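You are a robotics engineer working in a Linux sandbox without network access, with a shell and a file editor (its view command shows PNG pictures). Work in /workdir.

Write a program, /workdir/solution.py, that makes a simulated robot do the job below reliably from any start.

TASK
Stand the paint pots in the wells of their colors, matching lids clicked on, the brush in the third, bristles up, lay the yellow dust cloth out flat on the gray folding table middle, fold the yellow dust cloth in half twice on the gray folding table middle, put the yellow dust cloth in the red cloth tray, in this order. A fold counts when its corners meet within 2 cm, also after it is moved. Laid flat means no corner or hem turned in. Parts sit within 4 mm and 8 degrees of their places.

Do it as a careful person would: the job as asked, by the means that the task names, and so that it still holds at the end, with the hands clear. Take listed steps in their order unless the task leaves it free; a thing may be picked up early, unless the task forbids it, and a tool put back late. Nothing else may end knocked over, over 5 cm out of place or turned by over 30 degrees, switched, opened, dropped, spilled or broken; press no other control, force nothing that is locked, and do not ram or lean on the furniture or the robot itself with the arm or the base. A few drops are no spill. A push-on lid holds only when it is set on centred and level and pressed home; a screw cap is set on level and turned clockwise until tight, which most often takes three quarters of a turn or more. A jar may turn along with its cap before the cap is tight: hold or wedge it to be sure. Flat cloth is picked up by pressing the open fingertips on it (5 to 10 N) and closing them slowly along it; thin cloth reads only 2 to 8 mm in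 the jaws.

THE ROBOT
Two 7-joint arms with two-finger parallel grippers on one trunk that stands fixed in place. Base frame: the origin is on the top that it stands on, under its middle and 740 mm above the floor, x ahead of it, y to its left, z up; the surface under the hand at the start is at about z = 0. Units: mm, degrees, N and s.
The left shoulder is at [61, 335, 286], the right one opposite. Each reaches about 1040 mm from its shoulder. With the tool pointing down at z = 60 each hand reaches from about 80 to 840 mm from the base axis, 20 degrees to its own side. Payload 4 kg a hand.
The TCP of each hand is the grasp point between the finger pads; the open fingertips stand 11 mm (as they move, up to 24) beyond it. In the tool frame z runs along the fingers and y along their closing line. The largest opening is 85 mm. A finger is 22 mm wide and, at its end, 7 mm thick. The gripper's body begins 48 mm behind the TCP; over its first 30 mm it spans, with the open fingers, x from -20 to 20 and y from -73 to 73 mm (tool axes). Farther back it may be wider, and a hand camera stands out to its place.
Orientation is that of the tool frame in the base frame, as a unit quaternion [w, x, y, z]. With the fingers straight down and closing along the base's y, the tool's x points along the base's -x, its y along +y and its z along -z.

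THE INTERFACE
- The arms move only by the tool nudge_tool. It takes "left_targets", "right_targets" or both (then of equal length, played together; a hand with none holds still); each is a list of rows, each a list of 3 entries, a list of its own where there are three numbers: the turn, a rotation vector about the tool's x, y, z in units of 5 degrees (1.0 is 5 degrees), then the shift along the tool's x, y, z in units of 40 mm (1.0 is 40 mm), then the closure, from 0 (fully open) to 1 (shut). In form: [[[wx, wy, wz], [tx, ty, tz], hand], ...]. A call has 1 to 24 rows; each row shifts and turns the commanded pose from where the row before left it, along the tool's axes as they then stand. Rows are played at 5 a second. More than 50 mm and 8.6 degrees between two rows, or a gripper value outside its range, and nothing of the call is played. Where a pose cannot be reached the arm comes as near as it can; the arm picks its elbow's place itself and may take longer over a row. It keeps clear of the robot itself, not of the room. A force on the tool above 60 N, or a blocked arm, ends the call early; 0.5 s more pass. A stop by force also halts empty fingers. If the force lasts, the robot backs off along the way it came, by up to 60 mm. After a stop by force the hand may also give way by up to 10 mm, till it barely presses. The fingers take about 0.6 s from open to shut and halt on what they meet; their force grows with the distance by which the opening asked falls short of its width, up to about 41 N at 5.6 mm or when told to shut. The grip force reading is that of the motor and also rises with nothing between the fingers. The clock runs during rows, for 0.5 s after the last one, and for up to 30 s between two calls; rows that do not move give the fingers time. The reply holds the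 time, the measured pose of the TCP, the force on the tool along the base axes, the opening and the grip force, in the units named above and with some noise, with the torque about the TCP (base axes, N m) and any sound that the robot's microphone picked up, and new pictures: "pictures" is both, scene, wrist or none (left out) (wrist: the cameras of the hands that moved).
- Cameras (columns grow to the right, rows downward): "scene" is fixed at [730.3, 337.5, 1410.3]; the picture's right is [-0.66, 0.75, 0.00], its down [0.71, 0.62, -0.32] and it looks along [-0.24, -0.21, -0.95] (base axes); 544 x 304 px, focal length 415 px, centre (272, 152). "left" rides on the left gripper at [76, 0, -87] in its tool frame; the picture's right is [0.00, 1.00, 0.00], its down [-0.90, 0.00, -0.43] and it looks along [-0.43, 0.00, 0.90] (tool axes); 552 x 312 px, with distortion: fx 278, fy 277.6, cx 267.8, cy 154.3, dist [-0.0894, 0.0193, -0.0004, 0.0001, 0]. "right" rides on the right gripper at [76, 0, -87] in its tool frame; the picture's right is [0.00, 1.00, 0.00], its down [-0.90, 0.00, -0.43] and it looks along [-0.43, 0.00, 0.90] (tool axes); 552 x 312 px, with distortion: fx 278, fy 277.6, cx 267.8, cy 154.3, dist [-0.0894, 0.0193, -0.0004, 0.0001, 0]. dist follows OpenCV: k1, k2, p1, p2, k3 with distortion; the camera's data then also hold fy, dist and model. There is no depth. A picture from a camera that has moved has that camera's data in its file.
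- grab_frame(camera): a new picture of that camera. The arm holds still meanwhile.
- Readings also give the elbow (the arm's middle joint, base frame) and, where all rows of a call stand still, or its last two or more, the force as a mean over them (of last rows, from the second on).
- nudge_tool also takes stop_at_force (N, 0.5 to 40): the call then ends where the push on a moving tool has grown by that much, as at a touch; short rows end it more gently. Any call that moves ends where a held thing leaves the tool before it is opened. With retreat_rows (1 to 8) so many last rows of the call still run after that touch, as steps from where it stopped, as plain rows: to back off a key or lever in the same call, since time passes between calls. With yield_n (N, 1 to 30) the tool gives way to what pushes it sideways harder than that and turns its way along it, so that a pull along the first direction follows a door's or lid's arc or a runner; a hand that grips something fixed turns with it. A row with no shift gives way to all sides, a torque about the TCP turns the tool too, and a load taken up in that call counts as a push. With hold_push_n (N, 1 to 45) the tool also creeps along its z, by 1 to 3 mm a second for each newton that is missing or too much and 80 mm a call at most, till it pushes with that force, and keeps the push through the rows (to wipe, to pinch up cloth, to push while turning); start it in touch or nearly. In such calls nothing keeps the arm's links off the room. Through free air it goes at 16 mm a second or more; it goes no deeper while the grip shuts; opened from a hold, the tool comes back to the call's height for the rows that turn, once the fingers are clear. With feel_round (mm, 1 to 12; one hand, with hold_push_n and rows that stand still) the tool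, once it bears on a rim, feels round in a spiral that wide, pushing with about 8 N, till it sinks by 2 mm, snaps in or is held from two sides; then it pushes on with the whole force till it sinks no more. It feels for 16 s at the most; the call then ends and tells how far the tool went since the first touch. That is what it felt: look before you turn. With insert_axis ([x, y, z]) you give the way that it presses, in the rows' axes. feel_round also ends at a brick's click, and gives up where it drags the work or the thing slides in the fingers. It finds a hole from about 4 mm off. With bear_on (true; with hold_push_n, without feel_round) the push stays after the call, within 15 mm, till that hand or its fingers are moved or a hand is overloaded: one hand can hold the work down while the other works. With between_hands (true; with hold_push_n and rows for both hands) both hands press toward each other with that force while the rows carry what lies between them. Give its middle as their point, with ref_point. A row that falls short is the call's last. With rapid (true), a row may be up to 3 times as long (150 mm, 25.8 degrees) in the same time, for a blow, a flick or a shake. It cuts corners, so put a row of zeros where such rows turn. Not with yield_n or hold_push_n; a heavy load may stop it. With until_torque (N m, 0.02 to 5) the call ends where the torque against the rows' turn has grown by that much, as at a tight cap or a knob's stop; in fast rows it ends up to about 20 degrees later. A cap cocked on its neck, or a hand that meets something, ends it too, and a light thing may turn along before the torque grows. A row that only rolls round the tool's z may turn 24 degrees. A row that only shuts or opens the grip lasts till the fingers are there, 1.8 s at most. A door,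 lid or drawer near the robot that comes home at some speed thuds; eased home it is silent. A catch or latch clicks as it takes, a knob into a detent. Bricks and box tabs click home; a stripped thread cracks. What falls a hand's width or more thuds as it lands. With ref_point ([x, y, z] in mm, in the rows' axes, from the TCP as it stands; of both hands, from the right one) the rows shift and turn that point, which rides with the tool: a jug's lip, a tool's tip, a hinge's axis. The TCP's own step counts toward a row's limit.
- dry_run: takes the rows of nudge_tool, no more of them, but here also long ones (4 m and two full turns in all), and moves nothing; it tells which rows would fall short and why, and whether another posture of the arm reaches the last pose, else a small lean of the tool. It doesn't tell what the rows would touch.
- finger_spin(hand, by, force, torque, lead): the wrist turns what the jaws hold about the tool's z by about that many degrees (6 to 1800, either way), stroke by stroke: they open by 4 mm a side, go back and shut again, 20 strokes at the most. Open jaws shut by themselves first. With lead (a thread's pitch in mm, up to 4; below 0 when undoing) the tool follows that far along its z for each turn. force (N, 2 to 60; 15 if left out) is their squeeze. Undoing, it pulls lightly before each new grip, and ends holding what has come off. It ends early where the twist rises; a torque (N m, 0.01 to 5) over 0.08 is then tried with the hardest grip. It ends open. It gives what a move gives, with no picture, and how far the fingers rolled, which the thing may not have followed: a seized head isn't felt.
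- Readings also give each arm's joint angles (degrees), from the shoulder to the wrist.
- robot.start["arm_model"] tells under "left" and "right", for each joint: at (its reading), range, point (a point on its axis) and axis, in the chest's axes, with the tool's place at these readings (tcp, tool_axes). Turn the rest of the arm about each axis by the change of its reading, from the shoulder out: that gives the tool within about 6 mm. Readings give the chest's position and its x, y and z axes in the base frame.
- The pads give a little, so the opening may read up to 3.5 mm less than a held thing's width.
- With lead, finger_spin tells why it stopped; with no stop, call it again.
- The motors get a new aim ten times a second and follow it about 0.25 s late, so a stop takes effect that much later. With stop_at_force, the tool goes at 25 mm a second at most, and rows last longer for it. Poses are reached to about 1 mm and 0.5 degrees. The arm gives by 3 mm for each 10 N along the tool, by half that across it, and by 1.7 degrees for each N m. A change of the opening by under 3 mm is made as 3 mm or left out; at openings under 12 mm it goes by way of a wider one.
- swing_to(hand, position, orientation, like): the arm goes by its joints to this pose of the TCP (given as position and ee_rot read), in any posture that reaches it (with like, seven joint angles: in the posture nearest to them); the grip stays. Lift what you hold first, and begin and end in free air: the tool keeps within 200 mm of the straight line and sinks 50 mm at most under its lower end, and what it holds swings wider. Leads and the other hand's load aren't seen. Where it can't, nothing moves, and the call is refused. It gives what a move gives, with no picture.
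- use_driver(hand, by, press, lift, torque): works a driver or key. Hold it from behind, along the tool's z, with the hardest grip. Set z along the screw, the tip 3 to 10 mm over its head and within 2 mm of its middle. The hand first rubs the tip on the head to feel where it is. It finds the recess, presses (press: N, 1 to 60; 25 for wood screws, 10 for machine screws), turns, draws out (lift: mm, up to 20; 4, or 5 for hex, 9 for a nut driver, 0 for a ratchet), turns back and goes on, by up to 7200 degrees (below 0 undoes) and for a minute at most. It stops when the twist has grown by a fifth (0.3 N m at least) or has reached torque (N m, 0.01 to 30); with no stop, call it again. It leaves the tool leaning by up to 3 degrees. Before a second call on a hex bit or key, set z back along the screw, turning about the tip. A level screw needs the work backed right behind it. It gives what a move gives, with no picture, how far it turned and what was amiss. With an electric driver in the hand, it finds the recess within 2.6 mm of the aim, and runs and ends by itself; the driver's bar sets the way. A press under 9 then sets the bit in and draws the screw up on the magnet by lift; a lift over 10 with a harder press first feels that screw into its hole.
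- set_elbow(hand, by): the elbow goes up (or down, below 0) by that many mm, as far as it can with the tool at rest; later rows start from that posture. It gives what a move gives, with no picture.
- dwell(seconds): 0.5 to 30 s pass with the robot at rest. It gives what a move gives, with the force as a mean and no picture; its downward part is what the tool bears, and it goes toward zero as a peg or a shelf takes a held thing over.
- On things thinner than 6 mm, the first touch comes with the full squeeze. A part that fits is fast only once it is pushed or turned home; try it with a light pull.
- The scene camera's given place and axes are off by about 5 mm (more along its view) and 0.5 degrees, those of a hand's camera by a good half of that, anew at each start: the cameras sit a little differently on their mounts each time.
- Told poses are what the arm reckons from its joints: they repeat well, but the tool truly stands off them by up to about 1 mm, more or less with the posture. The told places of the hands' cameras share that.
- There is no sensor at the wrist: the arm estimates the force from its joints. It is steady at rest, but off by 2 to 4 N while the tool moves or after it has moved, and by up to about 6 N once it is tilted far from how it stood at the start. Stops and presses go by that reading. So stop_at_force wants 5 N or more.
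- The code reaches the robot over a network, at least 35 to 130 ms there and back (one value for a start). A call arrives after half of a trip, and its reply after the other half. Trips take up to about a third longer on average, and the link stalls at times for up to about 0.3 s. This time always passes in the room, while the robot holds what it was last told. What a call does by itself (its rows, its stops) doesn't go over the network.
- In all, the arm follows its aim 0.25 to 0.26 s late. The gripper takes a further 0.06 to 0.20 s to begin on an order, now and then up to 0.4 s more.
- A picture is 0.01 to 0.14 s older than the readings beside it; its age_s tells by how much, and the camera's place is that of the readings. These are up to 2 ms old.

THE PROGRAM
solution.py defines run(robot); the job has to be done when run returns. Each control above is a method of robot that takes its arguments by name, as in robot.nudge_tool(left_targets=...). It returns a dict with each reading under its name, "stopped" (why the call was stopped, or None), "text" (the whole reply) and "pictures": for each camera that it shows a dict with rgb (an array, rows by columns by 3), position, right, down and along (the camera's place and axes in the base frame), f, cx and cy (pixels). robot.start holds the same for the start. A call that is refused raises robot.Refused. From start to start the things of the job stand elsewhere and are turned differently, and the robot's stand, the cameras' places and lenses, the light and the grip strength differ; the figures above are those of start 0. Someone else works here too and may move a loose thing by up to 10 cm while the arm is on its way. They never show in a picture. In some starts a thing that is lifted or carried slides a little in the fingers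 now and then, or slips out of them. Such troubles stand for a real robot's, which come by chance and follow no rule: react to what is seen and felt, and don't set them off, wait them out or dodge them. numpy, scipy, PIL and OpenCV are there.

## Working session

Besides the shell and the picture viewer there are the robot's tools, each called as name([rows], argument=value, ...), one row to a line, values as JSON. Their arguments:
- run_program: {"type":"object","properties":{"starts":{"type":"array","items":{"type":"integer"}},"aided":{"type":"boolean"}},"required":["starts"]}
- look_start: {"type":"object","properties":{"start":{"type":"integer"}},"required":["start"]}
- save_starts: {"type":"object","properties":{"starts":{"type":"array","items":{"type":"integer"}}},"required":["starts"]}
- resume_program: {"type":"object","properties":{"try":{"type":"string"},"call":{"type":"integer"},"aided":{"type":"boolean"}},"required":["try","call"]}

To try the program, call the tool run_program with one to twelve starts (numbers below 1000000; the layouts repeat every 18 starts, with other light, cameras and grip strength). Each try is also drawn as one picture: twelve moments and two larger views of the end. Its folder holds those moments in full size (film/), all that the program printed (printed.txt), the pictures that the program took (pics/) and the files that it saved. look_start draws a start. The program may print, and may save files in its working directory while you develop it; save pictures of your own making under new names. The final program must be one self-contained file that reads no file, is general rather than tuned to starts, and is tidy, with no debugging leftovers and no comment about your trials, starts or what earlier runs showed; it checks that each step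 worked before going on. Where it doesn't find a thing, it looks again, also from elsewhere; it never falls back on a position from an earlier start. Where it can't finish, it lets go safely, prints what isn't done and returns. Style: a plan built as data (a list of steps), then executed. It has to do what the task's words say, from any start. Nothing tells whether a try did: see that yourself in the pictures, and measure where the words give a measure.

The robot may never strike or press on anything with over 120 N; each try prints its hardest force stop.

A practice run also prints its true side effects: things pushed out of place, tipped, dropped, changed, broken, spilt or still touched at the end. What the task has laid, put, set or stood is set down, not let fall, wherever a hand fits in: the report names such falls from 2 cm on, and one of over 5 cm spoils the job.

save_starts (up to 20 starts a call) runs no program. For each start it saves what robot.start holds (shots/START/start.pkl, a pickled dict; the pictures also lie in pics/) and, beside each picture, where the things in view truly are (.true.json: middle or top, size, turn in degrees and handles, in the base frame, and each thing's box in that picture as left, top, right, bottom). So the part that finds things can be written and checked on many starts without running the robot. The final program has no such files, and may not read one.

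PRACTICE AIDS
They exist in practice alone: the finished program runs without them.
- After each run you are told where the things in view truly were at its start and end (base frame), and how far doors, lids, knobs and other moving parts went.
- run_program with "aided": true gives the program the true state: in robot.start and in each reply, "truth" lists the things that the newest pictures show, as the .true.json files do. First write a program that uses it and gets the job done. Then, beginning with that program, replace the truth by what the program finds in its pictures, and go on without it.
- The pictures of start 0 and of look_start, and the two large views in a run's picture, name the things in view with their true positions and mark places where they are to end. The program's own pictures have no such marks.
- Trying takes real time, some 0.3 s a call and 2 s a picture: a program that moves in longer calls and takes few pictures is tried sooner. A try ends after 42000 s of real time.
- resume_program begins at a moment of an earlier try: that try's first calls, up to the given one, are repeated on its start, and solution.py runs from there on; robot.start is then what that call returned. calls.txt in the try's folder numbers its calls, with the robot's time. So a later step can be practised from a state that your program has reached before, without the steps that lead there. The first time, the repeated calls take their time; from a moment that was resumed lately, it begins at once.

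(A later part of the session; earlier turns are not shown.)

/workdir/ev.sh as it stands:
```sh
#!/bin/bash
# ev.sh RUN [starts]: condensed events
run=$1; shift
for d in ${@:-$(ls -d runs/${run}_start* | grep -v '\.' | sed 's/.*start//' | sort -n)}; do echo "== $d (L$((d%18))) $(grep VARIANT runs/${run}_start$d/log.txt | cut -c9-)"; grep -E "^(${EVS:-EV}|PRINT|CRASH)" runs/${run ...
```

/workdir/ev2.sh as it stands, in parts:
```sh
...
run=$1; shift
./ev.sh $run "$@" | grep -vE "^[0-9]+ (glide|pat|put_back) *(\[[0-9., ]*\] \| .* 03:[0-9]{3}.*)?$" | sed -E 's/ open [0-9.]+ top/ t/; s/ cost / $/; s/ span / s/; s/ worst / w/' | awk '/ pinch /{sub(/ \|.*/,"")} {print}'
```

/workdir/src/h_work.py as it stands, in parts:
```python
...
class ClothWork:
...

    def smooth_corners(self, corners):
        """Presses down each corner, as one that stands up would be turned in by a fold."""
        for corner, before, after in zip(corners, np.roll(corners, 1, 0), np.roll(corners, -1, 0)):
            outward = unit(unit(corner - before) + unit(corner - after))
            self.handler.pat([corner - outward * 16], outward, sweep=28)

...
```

run_program(starts=[55,56,68,71,72,73,74,75,76,79,80,88], aided=true)

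```text
start 55: the program ran to its end; ended at 801 s after 450 calls; force stops 0; side effects: touch cloth is still touched; picture: runs/026_start55/film.png
truly, at the start (base frame, mm): cream paint pot middle [561.0, 241.0, 25.0], turned -164.0 degrees; green paint pot middle [575.0, 332.0, 25.0], turned 8.0 degrees; stubby touch-up brush middle [436.0, 114.0, 46.0], turned 163.0 degrees; cream pot lid middle [421.0, 229.0, 7.0], turned 91.0 degrees; green pot lid middle [471.0, 317.0, 7.0], turned 130.0 degrees; yellow dust cloth middle [276.0, 95.0, 21.0], its own corners [[304.0, 162.0, 1.0], [173.0, 184.0, 11.0], [199.0, -11.0, 3.0], [414.0, 54.0, 1.0]], 32% lying open; gray folding table middle top [200.0, 100.0, 0.0], turned 180.0 degrees; red cloth tray inside top [490.0, -77.0, 4.0], turned 152.0 degrees; red cloth tray middle [490.0, -77.0, 15.0], turned 152.0 degrees; pot holder middle [600.0, 134.0, 11.0], turned 180.0 degrees
truly, at the end (base frame, mm): cream paint pot middle [660.0, 125.0, 30.0], turned -169.0 degrees; stubby touch-up brush middle [537.0, 125.0, 51.0], turned 163.0 degrees; cream pot lid middle [660.0, 125.0, 54.0], turned 91.0 degrees; green pot lid middle [597.0, 125.0, 54.0], turned 132.0 degrees; yellow dust cloth middle [211.0, 107.0, 1.0], its own corners [[236.0, -110.0, 1.0], [426.0, 87.0, 1.0], [188.0, 322.0, 1.0], [-5.0, 123.0, 1.0]], 100% lying open; gray folding table middle top [200.0, 100.0, 0.0], turned 180.0 degrees; red cloth tray inside top [490.0, -77.0, 4.0], turned 152.0 degrees; pot holder middle [601.0, 134.0, 11.0], turned 180.0 degrees
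fold the cloth in half again: the second fold is not true
CAP

start 56: the program ran to its end; ended at 801 s after 415 calls; force stops 0; side effects: touch cloth is still touched; picture: runs/026_start56/film.png
truly, at the start (base frame, mm): cream paint pot middle [397.0, 222.0, 25.0], turned -90.0 degrees; green paint pot middle [470.0, 255.0, 25.0], turned -31.0 degrees; stubby touch-up brush middle [395.0, 141.0, 46.0], turned -159.0 degrees; cream pot lid middle [440.0, 340.0, 7.0], turned 50.0 degrees; green pot lid middle [337.0, 314.0, 7.0], turned 76.0 degrees; yellow dust cloth middle [203.0, 98.0, 17.0], its own corners [[250.0, 155.0, 1.0], [116.0, 188.0, 1.0], [115.0, 32.0, 1.0], [340.0, 14.0, 15.0]], 36% lying open; gray folding table middle top [150.0, 100.0, 0.0], turned 180.0 degrees; red cloth tray inside top [497.0, -89.0, 4.0], turned -153.0 degrees; red cloth tray middle [497.0, -89.0, 15.0], turned -153.0 degrees; pot holder middle [550.0, 134.0, 11.0], turned 180.0 degrees
truly, at the end (base frame, mm): cream paint pot middle [612.0, 126.0, 30.0], turned -95.0 degrees; cream pot lid middle [612.0, 126.0, 54.0], turned 49.0 degrees; green pot lid middle [545.0, 124.0, 54.0], turned 80.0 degrees; yellow dust cloth middle [163.0, 106.0, 6.0], its own corners [[57.0, 103.0, 1.0], [66.0, 115.0, 1.0], [75.0, 150.0, 3.0], [60.0, 129.0, 1.0]], 29% lying open; gray folding table middle top [150.0, 100.0, 0.0], turned 180.0 degrees; red cloth tray inside top [497.0, -89.0, 4.0], turned -153.0 degrees; shop rag middle [423.0, -552.0, 143.0], its own corners [[320.0, -485.0, 143.0], [326.0, -623.0, 143.0], [523.0, -615.0, 143.0], [517.0, -478.0, 145.0]], 100% lying open; red cloth tray middle [497.0, -89.0, 15.0], turned -153.0 degrees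; glue gun trigger middle [217.0, -644.0, 162.0], slid to -0.0 (shut 0.0, open 12.0); hot glue gun middle [234.0, -674.0, 162.0], turned 90.0 degrees; pot holder middle [550.0, 134.0, 11.0], turned 180.0 degrees; glue gun cord middle [364.0, -754.0, 161.0]; glue gun plug middle [480.0, -790.0, 190.0], turned -90.0 degrees
truly, parts that move: glue gun trigger slides from 0 (shut) to 12 (open) mm: -0 at the start, -0 to -0 on the way, -0 at the end; glue gun switch turns from -25 (shut) to 25 (open) degrees: -25 at the start, -25 to -25 on the way, -25 at the end
CAP

start 68: the program ran to its end; ended at 802 s after 434 calls; force stops 0; side effects: touch cloth is still touched; picture: runs/026_start68/film.png
truly, at the start (base frame, mm): cream paint pot middle [520.0, 325.0, 25.0], turned 148.0 degrees; green paint pot middle [612.0, 319.0, 25.0], turned 138.0 degrees; stubby touch-up brush middle [430.0, 184.0, 46.0], turned -152.0 degrees; cream pot lid middle [524.0, 227.0, 7.0], turned -108.0 degrees; green pot lid middle [449.0, 115.0, 7.0], turned -173.0 degrees; yellow dust cloth middle [222.0, 102.0, 22.0], its own corners [[286.0, 145.0, 1.0], [184.0, 219.0, 14.0], [129.0, 52.0, 12.0], [291.0, -36.0, 1.0]], 29% lying open; red cloth tray inside top [529.0, -94.0, 4.0], turned 144.0 degrees; red cloth tray middle [529.0, -94.0, 15.0], turned 144.0 degrees; pot holder middle [600.0, 134.0, 11.0], turned 180.0 degrees
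truly, at the end (base frame, mm): cream paint pot middle [662.0, 125.0, 30.0], turned 149.0 degrees; green paint pot middle [596.0, 125.0, 30.0], turned 140.0 degrees; stubby touch-up brush middle [535.0, 127.0, 51.0], turned -145.0 degrees; cream pot lid middle [662.0, 125.0, 54.0], turned -65.0 degrees; green pot lid middle [596.0, 125.0, 54.0], turned -143.0 degrees; yellow dust cloth middle [289.0, 126.0, 266.0], its own corners [[237.0, 171.0, 142.0], [288.0, 191.0, 287.0], [318.0, -39.0, 326.0], [300.0, 25.0, 122.0]], 15% lying open; gray folding table middle top [200.0, 100.0, 0.0], turned 180.0 degrees; red cloth tray inside top [529.0, -94.0, 4.0], turned 144.0 degrees; red cloth tray middle [529.0, -94.0, 15.0], turned 144.0 degrees
truly, parts that move: glue gun trigger slides from 0 (shut) to 12 (open) mm: -0 at the start, -0 to -0 on the way, -0 at the end
press the crease: the first fold is not true
fold the cloth in half: the first fold is not true
CAP

start 71: the program ran to its end; ended at 803 s after 447 calls; force stops 0; side effects: none; picture: runs/026_start71/film.png
truly, at the start (base frame, mm): cream paint pot middle [489.0, 181.0, 25.0], turned -178.0 degrees; green paint pot middle [454.0, 442.0, 25.0], turned 85.0 degrees; stubby touch-up brush middle [502.0, 97.0, 46.0], turned 153.0 degrees; cream pot lid middle [602.0, 351.0, 7.0], turned 41.0 degrees; green pot lid middle [513.0, 289.0, 7.0], turned 9.0 degrees; yellow dust cloth middle [216.0, 63.0, 19.0], its own corners [[274.0, 103.0, 1.0], [154.0, 156.0, 1.0], [104.0, 18.0, 3.0], [307.0, -66.0, 1.0]], 34% lying open; gray folding table middle top [250.0, 100.0, 0.0], turned -180.0 degrees; red cloth tray inside top [537.0, -73.0, 4.0], turned 155.0 degrees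; red cloth tray middle [537.0, -73.0, 15.0], turned 155.0 degrees; pot holder middle [650.0, 134.0, 11.0], turned -180.0 degrees
truly, at the end (base frame, mm): stubby touch-up brush middle [586.0, 126.0, 51.0], turned 152.0 degrees; cream pot lid middle [712.0, 126.0, 54.0], turned 37.0 degrees; green pot lid middle [646.0, 126.0, 54.0], turned 14.0 degrees; yellow dust cloth middle [230.0, 105.0, 2.0], its own corners [[207.0, 320.0, 1.0], [59.0, 122.0, 1.0], [255.0, -112.0, 1.0], [445.0, 83.0, 1.0]], 100% lying open; gray folding table middle top [250.0, 100.0, 0.0], turned -180.0 degrees; red cloth tray inside top [537.0, -73.0, 4.0], turned 155.0 degrees
truly, parts that move: glue gun trigger slides from 0 (shut) to 12 (open) mm: -0 at the start, -0 to -0 on the way, -0 at the end
green pot: the green pot is not where it was
green pot: the green pot slipped from the fingers
fold the cloth in half again: the first fold is not true
CAP

start 72: the program ran to its end; ended at 802 s after 522 calls; force stops 0; side effects: touch cloth is still touched; picture: runs/026_start72/film.png
truly, at the start (base frame, mm): cream paint pot middle [584.0, 293.0, 25.0], turned 178.0 degrees; green paint pot middle [469.0, 229.0, 25.0], turned 10.0 degrees; stubby touch-up brush middle [456.0, 111.0, 46.0], turned -176.0 degrees; cream pot lid middle [551.0, 454.0, 7.0], turned -146.0 degrees; green pot lid middle [432.0, 329.0, 7.0], turned -97.0 degrees; yellow dust cloth middle [228.0, 26.0, 18.0], its own corners [[260.0, 78.0, 1.0], [122.0, 89.0, 7.0], [182.0, -81.0, 1.0], [369.0, -51.0, 1.0]], 33% lying open; gray folding table middle top [200.0, 100.0, 0.0], turned -180.0 degrees; red cloth tray inside top [512.0, -107.0, 4.0], turned -164.0 degrees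; red cloth tray middle [512.0, -107.0, 15.0], turned -164.0 degrees; pot holder middle [600.0, 134.0, 11.0], turned -180.0 degrees
truly, at the end (base frame, mm): stubby touch-up brush middle [410.0, -22.0, 10.0], turned 101.0 degrees; cream pot lid middle [661.0, 127.0, 54.0], turned -144.0 degrees; yellow dust cloth middle [223.0, 75.0, 4.0], its own corners [[175.0, 280.0, 1.0], [64.0, 78.0, 1.0], [284.0, -47.0, 1.0], [432.0, 66.0, 1.0]], 81% lying open; gray folding table middle top [200.0, 100.0, 0.0], turned -180.0 degrees; red cloth tray inside top [512.0, -108.0, 4.0], turned -164.0 degrees; pot holder middle [600.0, 134.0, 11.0], turned 180.0 degrees; red cloth tray middle [512.0, -108.0, 15.0], turned -164.0 degrees
truly, parts that move: glue gun trigger slides from 0 (shut) to 12 (open) mm: -0 at the start, -0 to -0 on the way, -0 at the end; glue gun switch turns from -25 (shut) to 25 (open) degrees: -25 at the start, -25 to -25 on the way, -25 at the end
cream pot: the cream pot slipped from the fingers
green pot: the green pot slipped from the fingers
brush: the brush slipped from the fingers
brush: the brush was not found
brush: the brush was not found
brush: the brush was not found
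brush: the brush was not found
stand the brush in the third well: all tries failed
CAP

start 73: the program ran to its end; ended at 803 s after 434 calls; force stops 0; side effects: none; picture: runs/026_start73/film.png
truly, at the start (base frame, mm): cream paint pot middle [561.0, 241.0, 25.0], turned -164.0 degrees; green paint pot middle [575.0, 332.0, 25.0], turned 8.0 degrees; stubby touch-up brush middle [436.0, 114.0, 46.0], turned 163.0 degrees; cream pot lid middle [421.0, 229.0, 7.0], turned 91.0 degrees; green pot lid middle [471.0, 317.0, 7.0], turned 130.0 degrees; yellow dust cloth middle [276.0, 95.0, 21.0], its own corners [[304.0, 162.0, 1.0], [173.0, 184.0, 11.0], [199.0, -11.0, 3.0], [414.0, 54.0, 1.0]], 32% lying open; gray folding table middle top [200.0, 100.0, 0.0], turned 180.0 degrees; red cloth tray inside top [490.0, -77.0, 4.0], turned 152.0 degrees; red cloth tray middle [490.0, -77.0, 15.0], turned 152.0 degrees; pot holder middle [600.0, 134.0, 11.0], turned 180.0 degrees
truly, at the end (base frame, mm): stubby touch-up brush middle [535.0, 125.0, 51.0], turned 164.0 degrees; yellow dust cloth middle [225.0, 6.0, 2.0], its own corners [[405.0, 117.0, 1.0], [162.0, 209.0, 1.0], [36.0, -102.0, 1.0], [293.0, -197.0, 3.0]], 98% lying open; gray folding table middle top [200.0, 100.0, 0.0], turned 180.0 degrees; red cloth tray inside top [490.0, -77.0, 4.0], turned 152.0 degrees; shop rag middle [473.0, -552.0, 143.0], its own corners [[370.0, -485.0, 143.0], [376.0, -623.0, 143.0], [573.0, -615.0, 143.0], [567.0, -478.0, 145.0]], 100% lying open; red cloth tray middle [490.0, -77.0, 15.0], turned 152.0 degrees; glue gun trigger middle [267.0, -644.0, 162.0], slid to -0.0 (shut 0.0, open 12.0); hot glue gun middle [284.0, -674.0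, 162.0], turned 90.0 degrees
truly, parts that move: glue gun trigger slides from 0 (shut) to 12 (open) mm: -0 at the start, -0 to -0 on the way, -0 at the end; glue gun switch turns from -25 (shut) to 25 (open) degrees: -25 at the start, -25 to -25 on the way, -25 at the end
fold the cloth in half again: the second fold is not true
CAP

start 74: the program ran to its end; ended at 801 s after 418 calls; force stops 0; side effects: none; picture: runs/026_start74/film.png
truly, at the start (base frame, mm): cream paint pot middle [397.0, 222.0, 25.0], turned -90.0 degrees; green paint pot middle [470.0, 255.0, 25.0], turned -31.0 degrees; stubby touch-up brush middle [395.0, 141.0, 46.0], turned -159.0 degrees; cream pot lid middle [440.0, 340.0, 7.0], turned 50.0 degrees; green pot lid middle [337.0, 314.0, 7.0], turned 76.0 degrees; yellow dust cloth middle [203.0, 98.0, 17.0], its own corners [[250.0, 155.0, 1.0], [116.0, 188.0, 1.0], [115.0, 32.0, 1.0], [340.0, 14.0, 15.0]], 36% lying open; gray folding table middle top [150.0, 100.0, 0.0], turned 180.0 degrees; red cloth tray inside top [497.0, -89.0, 4.0], turned -153.0 degrees; red cloth tray middle [497.0, -89.0, 15.0], turned -153.0 degrees; pot holder middle [550.0, 134.0, 11.0], turned 180.0 degrees
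truly, at the end (base frame, mm): stubby touch-up brush middle [485.0, 125.0, 51.0], turned -159.0 degrees; cream pot lid middle [611.0, 125.0, 54.0], turned 49.0 degrees; green pot lid middle [546.0, 124.0, 55.0], turned 79.0 degrees; yellow dust cloth middle [255.0, 78.0, 1.0], its own corners [[466.0, 26.0, 1.0], [346.0, 275.0, 1.0], [42.0, 130.0, 1.0], [164.0, -115.0, 1.0]], 100% lying open; gray folding table middle top [150.0, 100.0, 0.0], turned 180.0 degrees; red cloth tray inside top [497.0, -89.0, 4.0], turned -153.0 degrees; shop rag middle [423.0, -552.0, 143.0], its own corners [[320.0, -485.0, 143.0], [326.0, -623.0, 143.0], [523.0, -615.0, 143.0], [517.0, -478.0, 145.0]], 100% lying open; glue gun trigger middle [217.0, -644.0, 162.0], slid to -0.0 (shut 0.0, open 12.0); red cloth tray middle [497.0, -89.0, 15.0], turned -153.0 degrees; hot glue gun middle [234.0, -674.0, 162.0], turned 90.0 degrees; pot holder middle [551.0, 134.0, 11.0], turned 180.0 degrees
truly, parts that move: glue gun trigger slides from 0 (shut) to 12 (open) mm: -0 at the start, -0 to -0 on the way, -0 at the end
press the crease: the first fold is not true
CAP

start 75: the program ran to its end; ended at 801 s after 463 calls; force stops 0; side effects: touch cloth is still touched; picture: runs/026_start75/film.png
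truly, at the start (base frame, mm): cream paint pot middle [507.0, 161.0, 25.0], turned -177.0 degrees; green paint pot middle [485.0, 370.0, 25.0], turned 168.0 degrees; stubby touch-up brush middle [471.0, 43.0, 46.0], turned 165.0 degrees; cream pot lid middle [535.0, 293.0, 7.0], turned 157.0 degrees; green pot lid middle [651.0, 368.0, 7.0], turned 125.0 degrees; yellow dust cloth middle [299.0, -15.0, 22.0], its own corners [[340.0, 35.0, 1.0], [207.0, 53.0, 1.0], [223.0, -98.0, 2.0], [419.0, -72.0, 36.0]], 32% lying open; red cloth tray inside top [528.0, -96.0, 4.0], turned 177.0 degrees; red cloth tray middle [528.0, -96.0, 15.0], turned 177.0 degrees; pot holder middle [650.0, 84.0, 11.0], turned 180.0 degrees
truly, at the end (base frame, mm): cream paint pot middle [712.0, 75.0, 30.0], turned -180.0 degrees; stubby touch-up brush middle [586.0, 76.0, 51.0], turned 170.0 degrees; cream pot lid middle [712.0, 75.0, 54.0], turned 152.0 degrees; green pot lid middle [647.0, 75.0, 54.0], turned 122.0 degrees; yellow dust cloth middle [248.0, 50.0, 8.0], its own corners [[241.0, -120.0, 9.0], [435.0, 79.0, 8.0], [202.0, 258.0, 1.0], [44.0, 31.0, 1.0]], 84% lying open; gray folding table middle top [250.0, 50.0, 0.0], turned 180.0 degrees; red cloth tray inside top [528.0, -96.0, 4.0], turned 177.0 degrees; red cloth tray middle [528.0, -96.0, 15.0], turned 177.0 degrees; pot holder middle [651.0, 84.0, 11.0], turned 180.0 degrees
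truly, parts that move: glue gun trigger slides from 0 (shut) to 12 (open) mm: -0 at the start, -0 to -0 on the way, -0 at the end; glue gun switch turns from -25 (shut) to 25 (open) degrees: -25 at the start, -25 to -25 on the way, -25 at the end
cream pot: the cream pot slipped from the fingers
fold the cloth in half again: the second fold is not true
lay the cloth out flat: the way is barred: stopped in row 5 (right hand): the arm was blocked (forearm on the other arm); the commanded pose is now the measured one
CAP

start 76: the program ran to its end; ended at 805 s after 422 calls; force stops 0; side effects: none; picture: runs/026_start76/film.png
truly, at the start (base frame, mm): cream paint pot middle [623.0, 383.0, 25.0], turned 22.0 degrees; green paint pot middle [291.0, 362.0, 25.0], turned -105.0 degrees; stubby touch-up brush middle [427.0, 136.0, 46.0], turned 159.0 degrees; cream pot lid middle [462.0, 297.0, 7.0], turned -90.0 degrees; green pot lid middle [458.0, 447.0, 7.0], turned 153.0 degrees; yellow dust cloth middle [247.0, 175.0, 22.0], its own corners [[306.0, 220.0, 1.0], [190.0, 243.0, 1.0], [138.0, 98.0, 2.0], [353.0, 108.0, 1.0]], 31% lying open; gray folding table middle top [200.0, 150.0, 0.0], turned 180.0 degrees; red cloth tray inside top [605.0, 20.0, 4.0], turned 180.0 degrees; red cloth tray middle [605.0, 20.0, 15.0], turned 180.0 degrees; pot holder middle [600.0, 184.0, 11.0], turned 180.0 degrees
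truly, at the end (base frame, mm): cream paint pot middle [661.0, 175.0, 30.0], turned 17.0 degrees; green paint pot middle [597.0, 176.0, 30.0], turned -118.0 degrees; stubby touch-up brush middle [537.0, 175.0, 51.0], turned 157.0 degrees; cream pot lid middle [661.0, 175.0, 54.0], turned -85.0 degrees; green pot lid middle [597.0, 176.0, 54.0], turned 152.0 degrees; yellow dust cloth middle [308.0, 135.0, 2.0], its own corners [[418.0, -53.0, 1.0], [507.0, 206.0, 1.0], [197.0, 321.0, 1.0], [106.0, 62.0, 1.0]], 100% lying open; gray folding table middle top [200.0, 150.0, 0.0], turned 180.0 degrees; red cloth tray inside top [605.0, 20.0, 4.0], turned 180.0 degrees; pot holder middle [601.0, 184.0, 11.0], turned 180.0 degrees; red cloth tray middle [605.0, 20.0, 15.0], turned 180.0 degrees
fold the cloth in half again: the second fold is not true
CAP

start 79: the program ran to its end; ended at 800 s after 430 calls; force stops 0; side effects: none; picture: runs/026_start79/film.png
truly, at the start (base frame, mm): cream paint pot middle [652.0, 416.0, 25.0], turned 2.0 degrees; green paint pot middle [452.0, 270.0, 25.0], turned -179.0 degrees; stubby touch-up brush middle [436.0, 136.0, 46.0], turned 163.0 degrees; cream pot lid middle [413.0, 355.0, 7.0], turned 25.0 degrees; green pot lid middle [469.0, 432.0, 7.0], turned -2.0 degrees; yellow dust cloth middle [262.0, 143.0, 20.0], its own corners [[302.0, 202.0, 1.0], [159.0, 209.0, 1.0], [229.0, 52.0, 12.0], [378.0, 88.0, 1.0]], 29% lying open; gray folding table middle top [200.0, 150.0, 0.0], turned -180.0 degrees; red cloth tray inside top [565.0, -28.0, 4.0], turned -157.0 degrees; red cloth tray middle [565.0, -28.0, 15.0], turned -157.0 degrees; pot holder middle [600.0, 184.0, 11.0], turned -180.0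 degrees
truly, at the end (base frame, mm): stubby touch-up brush middle [535.0, 176.0, 51.0], turned 161.0 degrees; yellow dust cloth middle [232.0, 125.0, 1.0], its own corners [[211.0, 342.0, 1.0], [40.0, 149.0, 1.0], [251.0, -92.0, 1.0], [449.0, 103.0, 1.0]], 100% lying open; gray folding table middle top [200.0, 150.0, 0.0], turned -180.0 degrees; red cloth tray inside top [565.0, -28.0, 4.0], turned -157.0 degrees; pot holder middle [601.0, 184.0, 11.0], turned 180.0 degrees; red cloth tray middle [565.0, -28.0, 15.0], turned -157.0 degrees; shop rag middle [474.0, -502.0, 143.0], its own corners [[371.0, -435.0, 143.0], [377.0, -573.0, 143.0], [573.0, -565.0, 143.0], [567.0, -428.0, 145.0]], 100% lying open; glue gun trigger middle [267.0, -594.0, 162.0], slid to -0.0 (shut 0.0, open 12.0); hot glue gun middle [284.0, -624.0, 162.0], turned 90.0 degrees; glue gun cord middle [414.0, -704.0, 161.0]; glue gun plug middle [530.0, -740.0, 190.0], turned -90.0 degrees
truly, parts that move: glue gun trigger slides from 0 (shut) to 12 (open) mm: -0 at the start, -0 to -0 on the way, -0 at the end; glue gun switch turns from -25 (shut) to 25 (open) degrees: -25 at the start, -25 to -25 on the way, -25 at the end
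CAP

start 80: the program ran to its end; ended at 665 s after 377 calls; force stops 0; side effects: none; picture: runs/026_start80/film.png
truly, at the start (base frame, mm): cream paint pot middle [602.0, 406.0, 25.0], turned 44.0 degrees; green paint pot middle [686.0, 264.0, 25.0], turned -42.0 degrees; stubby touch-up brush middle [436.0, 147.0, 46.0], turned -157.0 degrees; cream pot lid middle [448.0, 277.0, 7.0], turned 145.0 degrees; green pot lid middle [472.0, 361.0, 7.0], turned 161.0 degrees; yellow dust cloth middle [192.0, 86.0, 21.0], its own corners [[229.0, 115.0, 1.0], [79.0, 139.0, 3.0], [118.0, 7.0, 2.0], [324.0, 45.0, 1.0]], 28% lying open; red cloth tray inside top [541.0, -72.0, 4.0], turned -170.0 degrees; red cloth tray middle [541.0, -72.0, 15.0], turned -170.0 degrees; pot holder middle [600.0, 134.0, 11.0], turned -180.0 degrees
truly, at the end (base frame, mm): cream paint pot middle [662.0, 125.0, 30.0], turned 35.0 degrees; green paint pot middle [595.0, 126.0, 30.0], turned -13.0 degrees; stubby touch-up brush middle [536.0, 126.0, 51.0], turned -160.0 degrees; cream pot lid middle [662.0, 125.0, 54.0], turned 123.0 degrees; green pot lid middle [596.0, 126.0, 55.0], turned 158.0 degrees; yellow dust cloth middle [536.0, -68.0, 7.0], its own corners [[447.0, -18.0, 6.0], [451.0, -16.0, 8.0], [451.0, -25.0, 10.0], [446.0, -28.0, 5.0]], 27% lying open; gray folding table middle top [200.0, 100.0, 0.0], turned -180.0 degrees; red cloth tray inside top [541.0, -72.0, 4.0], turned -170.0 degrees; red cloth tray middle [541.0, -72.0, 15.0], turned -170.0 degrees; pot holder middle [600.0, 134.0, 11.0], turned 180.0 degrees; shop rag middle [474.0, -552.0, 143.0], its own corners [[371.0, -485.0, 143.0], [377.0, -623.0, 143.0], [573.0,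 -615.0, 143.0], [567.0, -478.0, 145.0]], 100% lying open; glue gun trigger middle [267.0, -644.0, 162.0], slid to -0.0 (shut 0.0, open 12.0); hot glue gun middle [284.0, -674.0, 162.0], turned 90.0 degrees; glue gun cord middle [414.0, -754.0, 161.0]
truly, parts that move: glue gun trigger slides from 0 (shut) to 12 (open) mm: -0 at the start, -0 to -0 on the way, -0 at the end
green pot: the green pot slipped from the fingers
all done

start 88: the program ran to its end; ended at 801 s after 466 calls; force stops 0; side effects: none; picture: runs/026_start88/film.png
truly, at the start (base frame, mm): cream paint pot middle [508.0, 444.0, 25.0], turned -137.0 degrees; green paint pot middle [653.0, 360.0, 25.0], turned -140.0 degrees; stubby touch-up brush middle [448.0, 133.0, 46.0], turned -179.0 degrees; cream pot lid middle [628.0, 248.0, 7.0], turned -55.0 degrees; green pot lid middle [432.0, 301.0, 7.0], turned -27.0 degrees; yellow dust cloth middle [199.0, 114.0, 21.0], its own corners [[241.0, 183.0, 1.0], [92.0, 144.0, 1.0], [144.0, 35.0, 2.0], [263.0, 131.0, 10.0]], 30% lying open; gray folding table middle top [200.0, 100.0, 0.0], turned 180.0 degrees; red cloth tray inside top [479.0, -101.0, 4.0], turned 164.0 degrees; red cloth tray middle [479.0, -101.0, 15.0], turned 164.0 degrees; pot holder middle [600.0, 134.0, 11.0], turned 180.0 degrees
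truly, at the end (base frame, mm): cream paint pot middle [662.0, 126.0, 30.0], turned -136.0 degrees; green paint pot middle [595.0, 125.0, 30.0], turned -135.0 degrees; stubby touch-up brush middle [535.0, 124.0, 51.0], turned 179.0 degrees; cream pot lid middle [662.0, 126.0, 54.0], turned -61.0 degrees; green pot lid middle [595.0, 125.0, 54.0], turned -22.0 degrees; yellow dust cloth middle [289.0, 219.0, 2.0], its own corners [[73.0, 200.0, 1.0], [269.0, 10.0, 1.0], [502.0, 243.0, 3.0], [305.0, 428.0, 10.0]], 98% lying open; gray folding table middle top [200.0, 100.0, 0.0], turned 180.0 degrees; red cloth tray inside top [479.0, -101.0, 4.0], turned 164.0 degrees; pot holder middle [600.0, 134.0, 11.0], turned -180.0 degrees; red cloth tray middle [479.0, -101.0, 15.0], turned 164.0 degrees
truly, parts that move: glue gun trigger slides from 0 (shut) to 12 (open) mm: -0 at the start, -0 to -0 on the way, -0 at the end
green pot: the green pot slipped from the fingers
fold the cloth in half again: the second fold is not true
CAP
```

```bash
cd /workdir; cat ev2.sh; for s in 55 56 68 71 72 73; do echo "== $s"; grep "^EV\|^PRINT" runs/026_start$s/log.txt | grep -v "EV taut\|glide \[" | sed 's/^EV //; s/ open / o/; s/ top / t/; s/smooth_corners/SMOOTH/; s/ cost / c/; s/ span / s/' | awk '/pinch/ && !/F1|F2/ {sub(/\|.*/,"")} {print}' | cut -c1-150; done
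```

```text
#!/bin/bash
run=$1; shift
./ev.sh $run "$@" | grep -vE "^[0-9]+ (glide|pat|put_back) *(\[[0-9., ]*\] \| .* 03:[0-9]{3}.*)?$" | sed -E 's/ open [0-9.]+ top/ t/; s/ cost / $/; s/ span / s/; s/ worst / w/' | awk '/ pinch /{sub(/ \|.*/,"")} {print}'
== 55
183 see [222,191,170,163] w59 c59 | n34 o0.32 t73 z [1,11,3,1] 03:154 12:197 01:133 23:225 02:202 13:274
199 pinch [3. 3.] rl o40 2@32 3@34 s243 c16 at [250 160] c-45 
244 see [333,277,332,269] w3 c4 | n39 o1.0 t7 z [1,1,1,1] 03:333 12:332 01:270 23:279
269 SMOOTH  
281 see [333,277,332,270] w3 c4 | n41 o1.0 t5 z [1,1,1,1] 03:334 12:332 01:272 23:278
306 pinch [2.2 3. ] rl o40 2@32 3@33 s243 c13 at [270 130] c-30 
342 see [332,277,332,271] w2 c4 | n46 o1.0 t7 z [1,1,1,1] 03:336 12:331 01:274 23:279
385 SMOOTH  
398 see [332,275,333,273] w2 c3 | n48 o1.0 t5 z [1,1,1,1] 03:337 12:332 01:276 23:276
413 pinch F1 [2.2 2.2] rl o54  s244 c5 at [222  70] c-15 
413 wings [[[144,145],[143,145]],[[143,144],[144,146]]] | n50 o0.89 t41 z [1,1,1,1] 03:291 12:290 01:274 23:277 
435 see [278,168,275,165] w2 c3 | n53 o0.52 t11 z [2,3,1,1] 03:2 12:6
470 press_side  
474 see [279,167,276,166] w1 c3 | n54 o0.52 t6 z [2,3,1,1] 03:2 12:6
501 pinch F2 [3.7 5.9] rl o85  s134 c2 at [242 130] c-105 
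501 wings [[[97,99],[108,109]],[[99,101],[99,100]]] | n56 o0.38 t54 z [2,3,1,1] 03:4 12:13 
526 see [167,123,174,151] w3 c15 | n58 o0.27 t28 z [1,3,1,4] SPREAD 27 T[0, 1] OB,IT,OT-IB [[26,-8],[15,-16],[16,-16]]
548 press_side  
552 see [166,123,178,166] w2 c18 | n59 o0.28 t28 z [1,4,2,3] SPREAD 36 T[0, 1] OB,IT,OT-IB [[26,-8],[16,-16],[29,-21]]
PRINT fold the cloth in half again: the second fold is not true
561 see [164,122,179,167] w2 c19 | n61 o0.28 t28 z [1,4,2,3] SPREAD 36 T[0, 1] OB,IT,OT-IB [[26,-8],[16,-16],[29,-21]]
591 pinch [3.  7.8] lr o40 1@48 0@125 s191 c25 at [290 130] c60 
left the tool hang<glide<g
642 see [281,124,258,108] w11 c15 | n66 o0.34 t48 z [1,1,1,1] 03:37 12:51
662 pinch [3.3 3. ] lr o40 3@40 2@18 s225 c11 at [270  70] c60 
699 see [259,160,263,159] w16 c21 | n70 o0.47 t34 z [2,1,1,1] 03:87 12:78 01:256 23:142 02:197 13:215
719 pinch [3.  3.3] rl o40 0@34 1@34 s225 c19 at [210 100] c-45 
758 see [328,273,325,272] w8 c8 | n75 o0.99 t14 z [1,1,1,1] 03:329 12:330 01:268 23:267
CAP
== 56
166 see [299,156,252,217] w84 c128 | n35 o0.36 t57 z [1,1,1,15] 03:168 12:156 01:138 23:226 02:183 13:284
193 pinch [2.8 2.8] rl o40 2@34 3@28 s243 c13 at [230 102] c-45 
249 see [332,279,334,268] w1 c4 | n40 o1.0 t7 z [1,1,1,1] 03:334 12:330 01:270 23:279
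294 SMOOTH  
307 see [333,278,334,269] w2 c4 | n42 o1.0 t5 z [1,1,1,1] 03:335 12:331 01:272 23:279
347 pinch [2.3 2.3] rl o40 2@35 3@34 s243 c27 at [230 102] c-45 
389 see [332,279,332,270] w3 c4 | n47 o1.0 t6 z [1,1,1,1] 03:334 12:331 01:272 23:279
450 SMOOTH  
462 see [332,278,333,271] w3 c4 | n49 o1.0 t7 z [1,1,1,1] 03:334 12:330 01:273 23:279
492 pinch [2.8 3.2] rl o40 2@35 3@35 s225 c12 at [210 102] c-60 
526 see [332,265,316,276] w16 c16 | n53 o0.96 t16 z [1,1,1,1] 03:316 12:332 01:274 23:247
562 pinch [2.8 2.8] lr o40 0@34 1@34 s243 c22 at [230  42] c75 
604 see [327,269,332,277] w4 c6 | n58 o1.0 t9 z [1,1,1,5] 03:331 12:333 01:278 23:266
644 SMOOTH  
650 see [328,271,332,277] w4 c6 | n60 o1.0 t8 z [1,1,1,5] 03:332 12:335 01:277 23:269
671 pinch F1 [2.3 2.8] rl o54  s244 c12 at [230 132] c-30 
671 wings [[[144,144],[142,142]],[[144,147],[145,146]]] | n62 o0.87 t41 z [1,1,1,5] 03:289 12:286 01:278 23:269 
692 see [279,169,276,170] w1 c5 | n64 o0.52 t17 z [2,1,1,1] 03:7 12:17
727 press_side  
730 see [276,172,278,167] w1 c3 | n65 o0.52 t13 z [2,2,1,1] 03:5 12:13
758 pinch F2 [3.7 3.2] rl o85  s137 c6 at [170 102] c-60 
758 wings [[[97,100],[103,104]],[[100,103],[101,109]]] | n67 o0.38 t58 z [2,3,1,1] 03:16 12:12 
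791 see [176,152,166,144] w2 c12 | n70 o0.28 t24 z [1,3,1,3] SPREAD 36 T[0, 1] OB,IT,OT-IB [[26,-24],[12,-23],[17,-30]]
CAP
== 68
170 see [175,188,250,98] w31 c40 | n34 o0.29 t71 z [1,14,12,1] 03:181 12:176 01:127 23:185 02:183 13:277
left the tool rise_to<pinch<g
187 pinch [0.  4.3] rl o40 3@33 0@49 s191 c14 at [230  70] c-45 
192 put_back  
202 see [206,162,222,142] w42 c42 | n37 o0.36 t52 z [1,1,6,3] 03:211 12:152 01:157 23:202 02:227 13:277
230 pinch [2.7 2.4] rl o40 2@34 3@35 s225 c10 at [230 100] c-45 
266 see [331,272,331,269] w4 c4 | n41 o0.99 t9 z [1,1,1,1] 03:335 12:333 01:269 23:268
309 SMOOTH  
321 see [331,272,331,270] w3 c4 | n43 o1.0 t7 z [1,1,1,2] 03:335 12:333 01:271 23:270
343 pinch F1 [2.7 2.4] lr o54  s241 c8 at [240 130] c45 
343 wings [[[136,139],[142,143]],[[140,142],[145,146]]] | n45 o0.86 t40 z [1,1,1,2] 03:293 12:276 01:273 23:274 
366 see [284,172,276,166] w1 c7 | n47 o0.53 t16 z [1,1,3,3] 03:12 12:10
405 press_side  
415 see [283,172,277,164] w1 c6 | n48 o0.53 t14 z [1,1,3,3] 03:12 12:10
PRINT press the crease: the first fold is not true
424 see [282,170,277,164] w1 c7 | n50 o0.53 t14 z [1,1,3,3] 03:12 12:10
446 pinch [2.4] r o35 1@134 s0 c0 at [260 100] c-105 
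477 see [345,134,275,125] w32 c49 | n53 o0.41 t32 z [10,1,1,1] 01:38
498 pinch [2.4 1.9] lr o40 1@32 2@26 s304 c24 at [250 130] c120 
534 see [389,46,337,269] w41 c41 | n57 o0.65 t26 z [1,3,1,10] 03:308 12:336 01:262 23:126 02:406 13:212
559 pinch [3.2 2.4] rl o40 3@7 1@32 s191 c8 at [230  70] c-45 
594 see [323,131,313,275] w15 c15 | n62 o0.68 t26 z [11,2,1,8] 03:318 12:314 01:274 23:104 02:414 13:221
618 pinch [2.4 2.4] lr o40 1@34 0@35 s225 c8 at [250 100] c75 
652 see [326,272,314,272] w4 c10 | n67 o0.97 t11 z [4,3,1,1] 03:325 12:321 01:269 23:271
684 SMOOTH  
691 see [330,272,317,272] w4 c9 | n69 o0.98 t9 z [4,3,1,1] 03:332 12:326 01:269 23:272
712 pinch F1 [2.4 2.7] rl o54  s242 c6 at [240 100] c-30 
712 wings [[[140,140],[130,131]],[[134,138],[144,145]]] | n71 o0.84 t40 z [4,3,1,1] 03:273 12:279 01:275 23:274 
731 see [300,165,281,166] w21 c23 | n73 o0.53 t23 z [2,1,1,1] 03:25 12:32
PRINT fold the cloth in half: the first fold is not true
739 see [300,164,279,165] w21 c23 | n75 o0.53 t23 z [2,1,1,1] 03:25 12:32
753 pinch [1.9] r o35 3@128 s0 c1 at [240 100] c90 
783 see [311,223,313,126] w22 c27 | n78 o0.58 t31 z [1,1,1,1] 03:226 12:287 01:73 23:185 02:238 13:299
798 pinch [2.7 4.9] rl o40 2@34 0@55 s191 c9 at [230  70] c-45 
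CAP
== 71
PRINT green pot: the green pot is not where it was
PRINT green pot: the green pot slipped from the fingers
183 see [202,156,248,196] w74 c76 | n40 o0.34 t69 z [1,1,3,1] 03:172 12:147 01:131 23:220 02:190 13:270
208 pinch [2.8 2.8] rl o40 2@34 3@35 s243 c11 at [232 102] c-60 
262 see [279,278,330,271] w2 c7 | n44 o0.92 t27 z [1,1,2,1] 03:331 12:277 01:273 23:274
282 pinch [2.8 2.8] lr o40 0@34 1@33 s243 c15 at [292  72] c75 
319 see [326,274,329,276] w2 c3 | n49 o1.0 t8 z [1,1,2,1] 03:334 12:331 01:278 23:275
360 SMOOTH  
367 see [328,274,330,276] w2 c2 | n51 o1.0 t6 z [1,1,1,1] 03:335 12:333 01:278 23:274
386 pinch F1 [2.5 2.5] rl o54  s245 c5 at [252  72] c-30 
386 wings [[[145,147],[145,145]],[[143,143],[145,146]]] | n53 o0.88 t40 z [1,1,1,1] 03:291 12:293 01:279 23:275 
409 see [278,167,276,167] w2 c2 | n55 o0.53 t7 z [3,3,1,1] 03:3 12:4
445 press_side  
449 see [279,167,276,167] w1 c2 | n56 o0.53 t6 z [3,3,1,1] 03:3 12:3
472 pinch F2 [5.3 3.1] rl o85  s135 c2 at [252  72] c60 
472 wings [[[96,101],[100,101]],[[99,99],[111,130]]] | n58 o0.38 t56 z [1,3,1,1] 03:18 12:3 
483 put_back  
494 see [270,163,272,172] w5 c6 | n59 o0.51 t16 z [2,1,1,1] 03:12 12:7
PRINT fold the cloth in half again: the first fold is not true
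507 see [270,163,271,172] w5 c5 | n61 o0.51 t16 z [2,1,1,1] 03:12 12:7
521 pinch [0.8] r o35 0@133 s0 c0 at [260 102] c90 
526 put_back  
537 see [276,165,263,168] w4 c11 | n63 o0.5 t21 z [1,1,1,1] 03:20 12:12
551 pinch [2.] r o38 1@139 s0 c0 at [260 102] c90 
582 see [279,108,238,190] w16 c26 | n66 o0.41 t39 z [3,1,15,7] 23:61
604 pinch [3.9 3.1] lr o40 1@30 2@36 s235 c10 at [292  72] c-105 
640 see [269,260,240,193] w23 c23 | n70 o0.63 t47 z [2,1,1,1] 03:184 12:239 01:142 23:253 02:241 13:310
660 pinch [2.8 3.6] lr o40 3@34 0@73 s243 c8 at [292  72] c60 
711 see [321,275,267,250] w12 c24 | n74 o0.83 t30 z [1,1,2,1] 03:198 12:296 01:201 23:269
729 pinch [2.5 2.5] rl o40 2@33 3@33 s243 c8 at [232 102] c-45 
left the tool set_down<lay<spread
769 see [327,277,329,271] w5 c20 | n79 o0.99 t13 z [1,1,1,1] 03:334 12:311 01:250 23:274
CAP
== 72
PRINT cream pot: the cream pot slipped from the fingers
PRINT green pot: the green pot slipped from the fingers
PRINT brush: the brush slipped from the fingers
PRINT brush: the brush was not found
PRINT brush: the brush was not found
PRINT brush: the brush was not found
PRINT brush: the brush was not found
PRINT stand the brush in the third well: all tries failed
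375 see [202,183,213,107] w21 c30 | n84 o0.33 t61 z [1,7,1,1] 03:169 12:180 01:139 23:189 02:177 13:284
392 pinch [2.3 2.3] rl o40 2@25 3@34 s243 c10 at [230 100] c-45 
429 see [300,252,337,278] w11 c15 | n88 o0.93 t26 z [1,1,5,1] 03:337 12:316 01:275 23:210
456 pinch [3.5 3.1] rl o40 2@29 3@35 s191 c9 at [230 100] c-45 
483 see [306,244,336,284] w13 c13 | n92 o0.93 t23 z [1,1,1,1] 03:337 12:325 01:275 23:210
501 pinch [3.9 2.3] rl o40 2@29 3@34 s191 c9 at [230 100] c-45 
532 see [320,248,336,281] w27 c27 | n97 o0.94 t29 z [1,1,1,1] 03:336 12:313 01:275 23:183
552 pinch [3.5 2.3] rl o40 2@32 3@34 s243 c9 at [230 100] c-45 
589 see [325,232,338,287] w10 c15 | n102 o0.94 t20 z [1,1,1,1] 03:337 12:308 01:275 23:187
609 pinch [3.9 2.3] rl o40 2@35 3@34 s243 c9 at [230 100] c-45 
648 see [326,227,330,288] w10 c16 | n107 o0.93 t20 z [1,1,1,1] 03:331 12:310 01:276 23:187
668 pinch [4.7 2.7] rl o40 2@35 3@34 s243 c9 at [230 100] c-45 
702 see [328,225,337,288] w10 c16 | n112 o0.94 t20 z [1,1,1,1] 03:338 12:310 01:276 23:185
722 pinch [3.9 2.3] rl o40 2@35 3@35 s243 c9 at [230 100] c-45 
756 see [312,218,340,286] w8 c11 | n116 o0.91 t25 z [1,1,6,1] 03:337 12:297 01:276 23:184
777 pinch [3.9 2.3] rl o40 2@37 3@34 s243 c9 at [230 100] c-45 
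CAP
== 73
164 see [222,186,168,177] w64 c71 | n33 o0.32 t73 z [1,11,3,1] 03:154 12:197 01:133 23:225 02:202 13:274
184 pinch [2.4 2.7] rl o40 2@35 3@32 s243 c13 at [230 132] c-45 
220 see [329,263,320,276] w12 c13 | n37 o0.97 t18 z [1,1,1,1] 03:334 12:328 01:272 23:258
238 pinch [2.4 3.1] rl o40 2@35 3@34 s243 c13 at [270 132] c-30 
294 see [333,278,334,269] w1 c4 | n42 o1.0 t8 z [1,1,1,1] 03:334 12:330 01:270 23:279
337 SMOOTH  
349 see [335,277,334,271] w2 c4 | n44 o1.0 t6 z [1,1,1,1] 03:335 12:333 01:273 23:279
368 pinch F1 [2.4 2.4] rl o54  s244 c14 at [260  72] c135 
368 wings [[[140,141],[144,146]],[[144,144],[145,147]]] | n46 o0.89 t41 z [1,1,1,1] 03:293 12:288 01:273 23:279 
393 see [274,166,280,168] w1 c3 | n48 o0.52 t14 z [1,1,3,2] 03:4 12:9
428 press_side  
433 see [275,166,280,169] w1 c3 | n49 o0.52 t8 z [1,1,3,3] 03:5 12:9
457 pinch F2 [4.1 4.1] lr o85  s136 c7 at [220  72] c45 
457 wings [[[102,104],[108,108]],[[97,100],[102,102]]] | n51 o0.38 t55 z [1,1,3,3] 03:9 12:7 
482 see [169,153,174,136] w3 c11 | n54 o0.27 t42 z [1,1,1,5] SPREAD 38 T[2, 3] OB,IT,OT-IB [[35,-16],[12,-11],[13,-18]]
507 press_side  
517 see [171,155,170,134] w3 c13 | n55 o0.28 t25 z [1,1,3,5] SPREAD 38 T[2, 3] OB,IT,OT-IB [[35,-16],[15,-11],[16,-18]]
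PRINT fold the cloth in half again: the second fold is not true
526 see [171,155,169,134] w3 c14 | n57 o0.28 t25 z [1,1,3,5] SPREAD 38 T[2, 3] OB,IT,OT-IB [[35,-16],[15,-11],[16,-18]]
540 pinch [4.4] r o35 3@82 s0 c0 at [260 102] c-105 
586 see [214,143,160,160] w36 c45 | n60 o0.29 t52 z [1,3,1,2] 03:69 12:33
605 pinch [2.7 3.7] rl o40 1@17 3@42 s243 c11 at [230 132] c-45 
633 see [265,158,204,125] w51 c62 | n64 o0.34 t39 z [1,1,1,2] 01:49
669 pinch [2.4 7.1] lr o40 1@36 3@66 s161 c13 at [290 102] c-120 
706 see [347,489,68,270] w73 c73 | n68 o0.57 t50 z [1,1,30,2] 03:217 12:300 01:270 23:166 02:375 13:184
742 pinch [4.8 2.7] lr o40 0@32 1@35 s225 c29 at [230  12] c75 
779 see [328,275,329,267] w4 c5 | n73 o0.98 t12 z [1,1,2,3] 03:333 12:336 01:260 23:274
CAP
```

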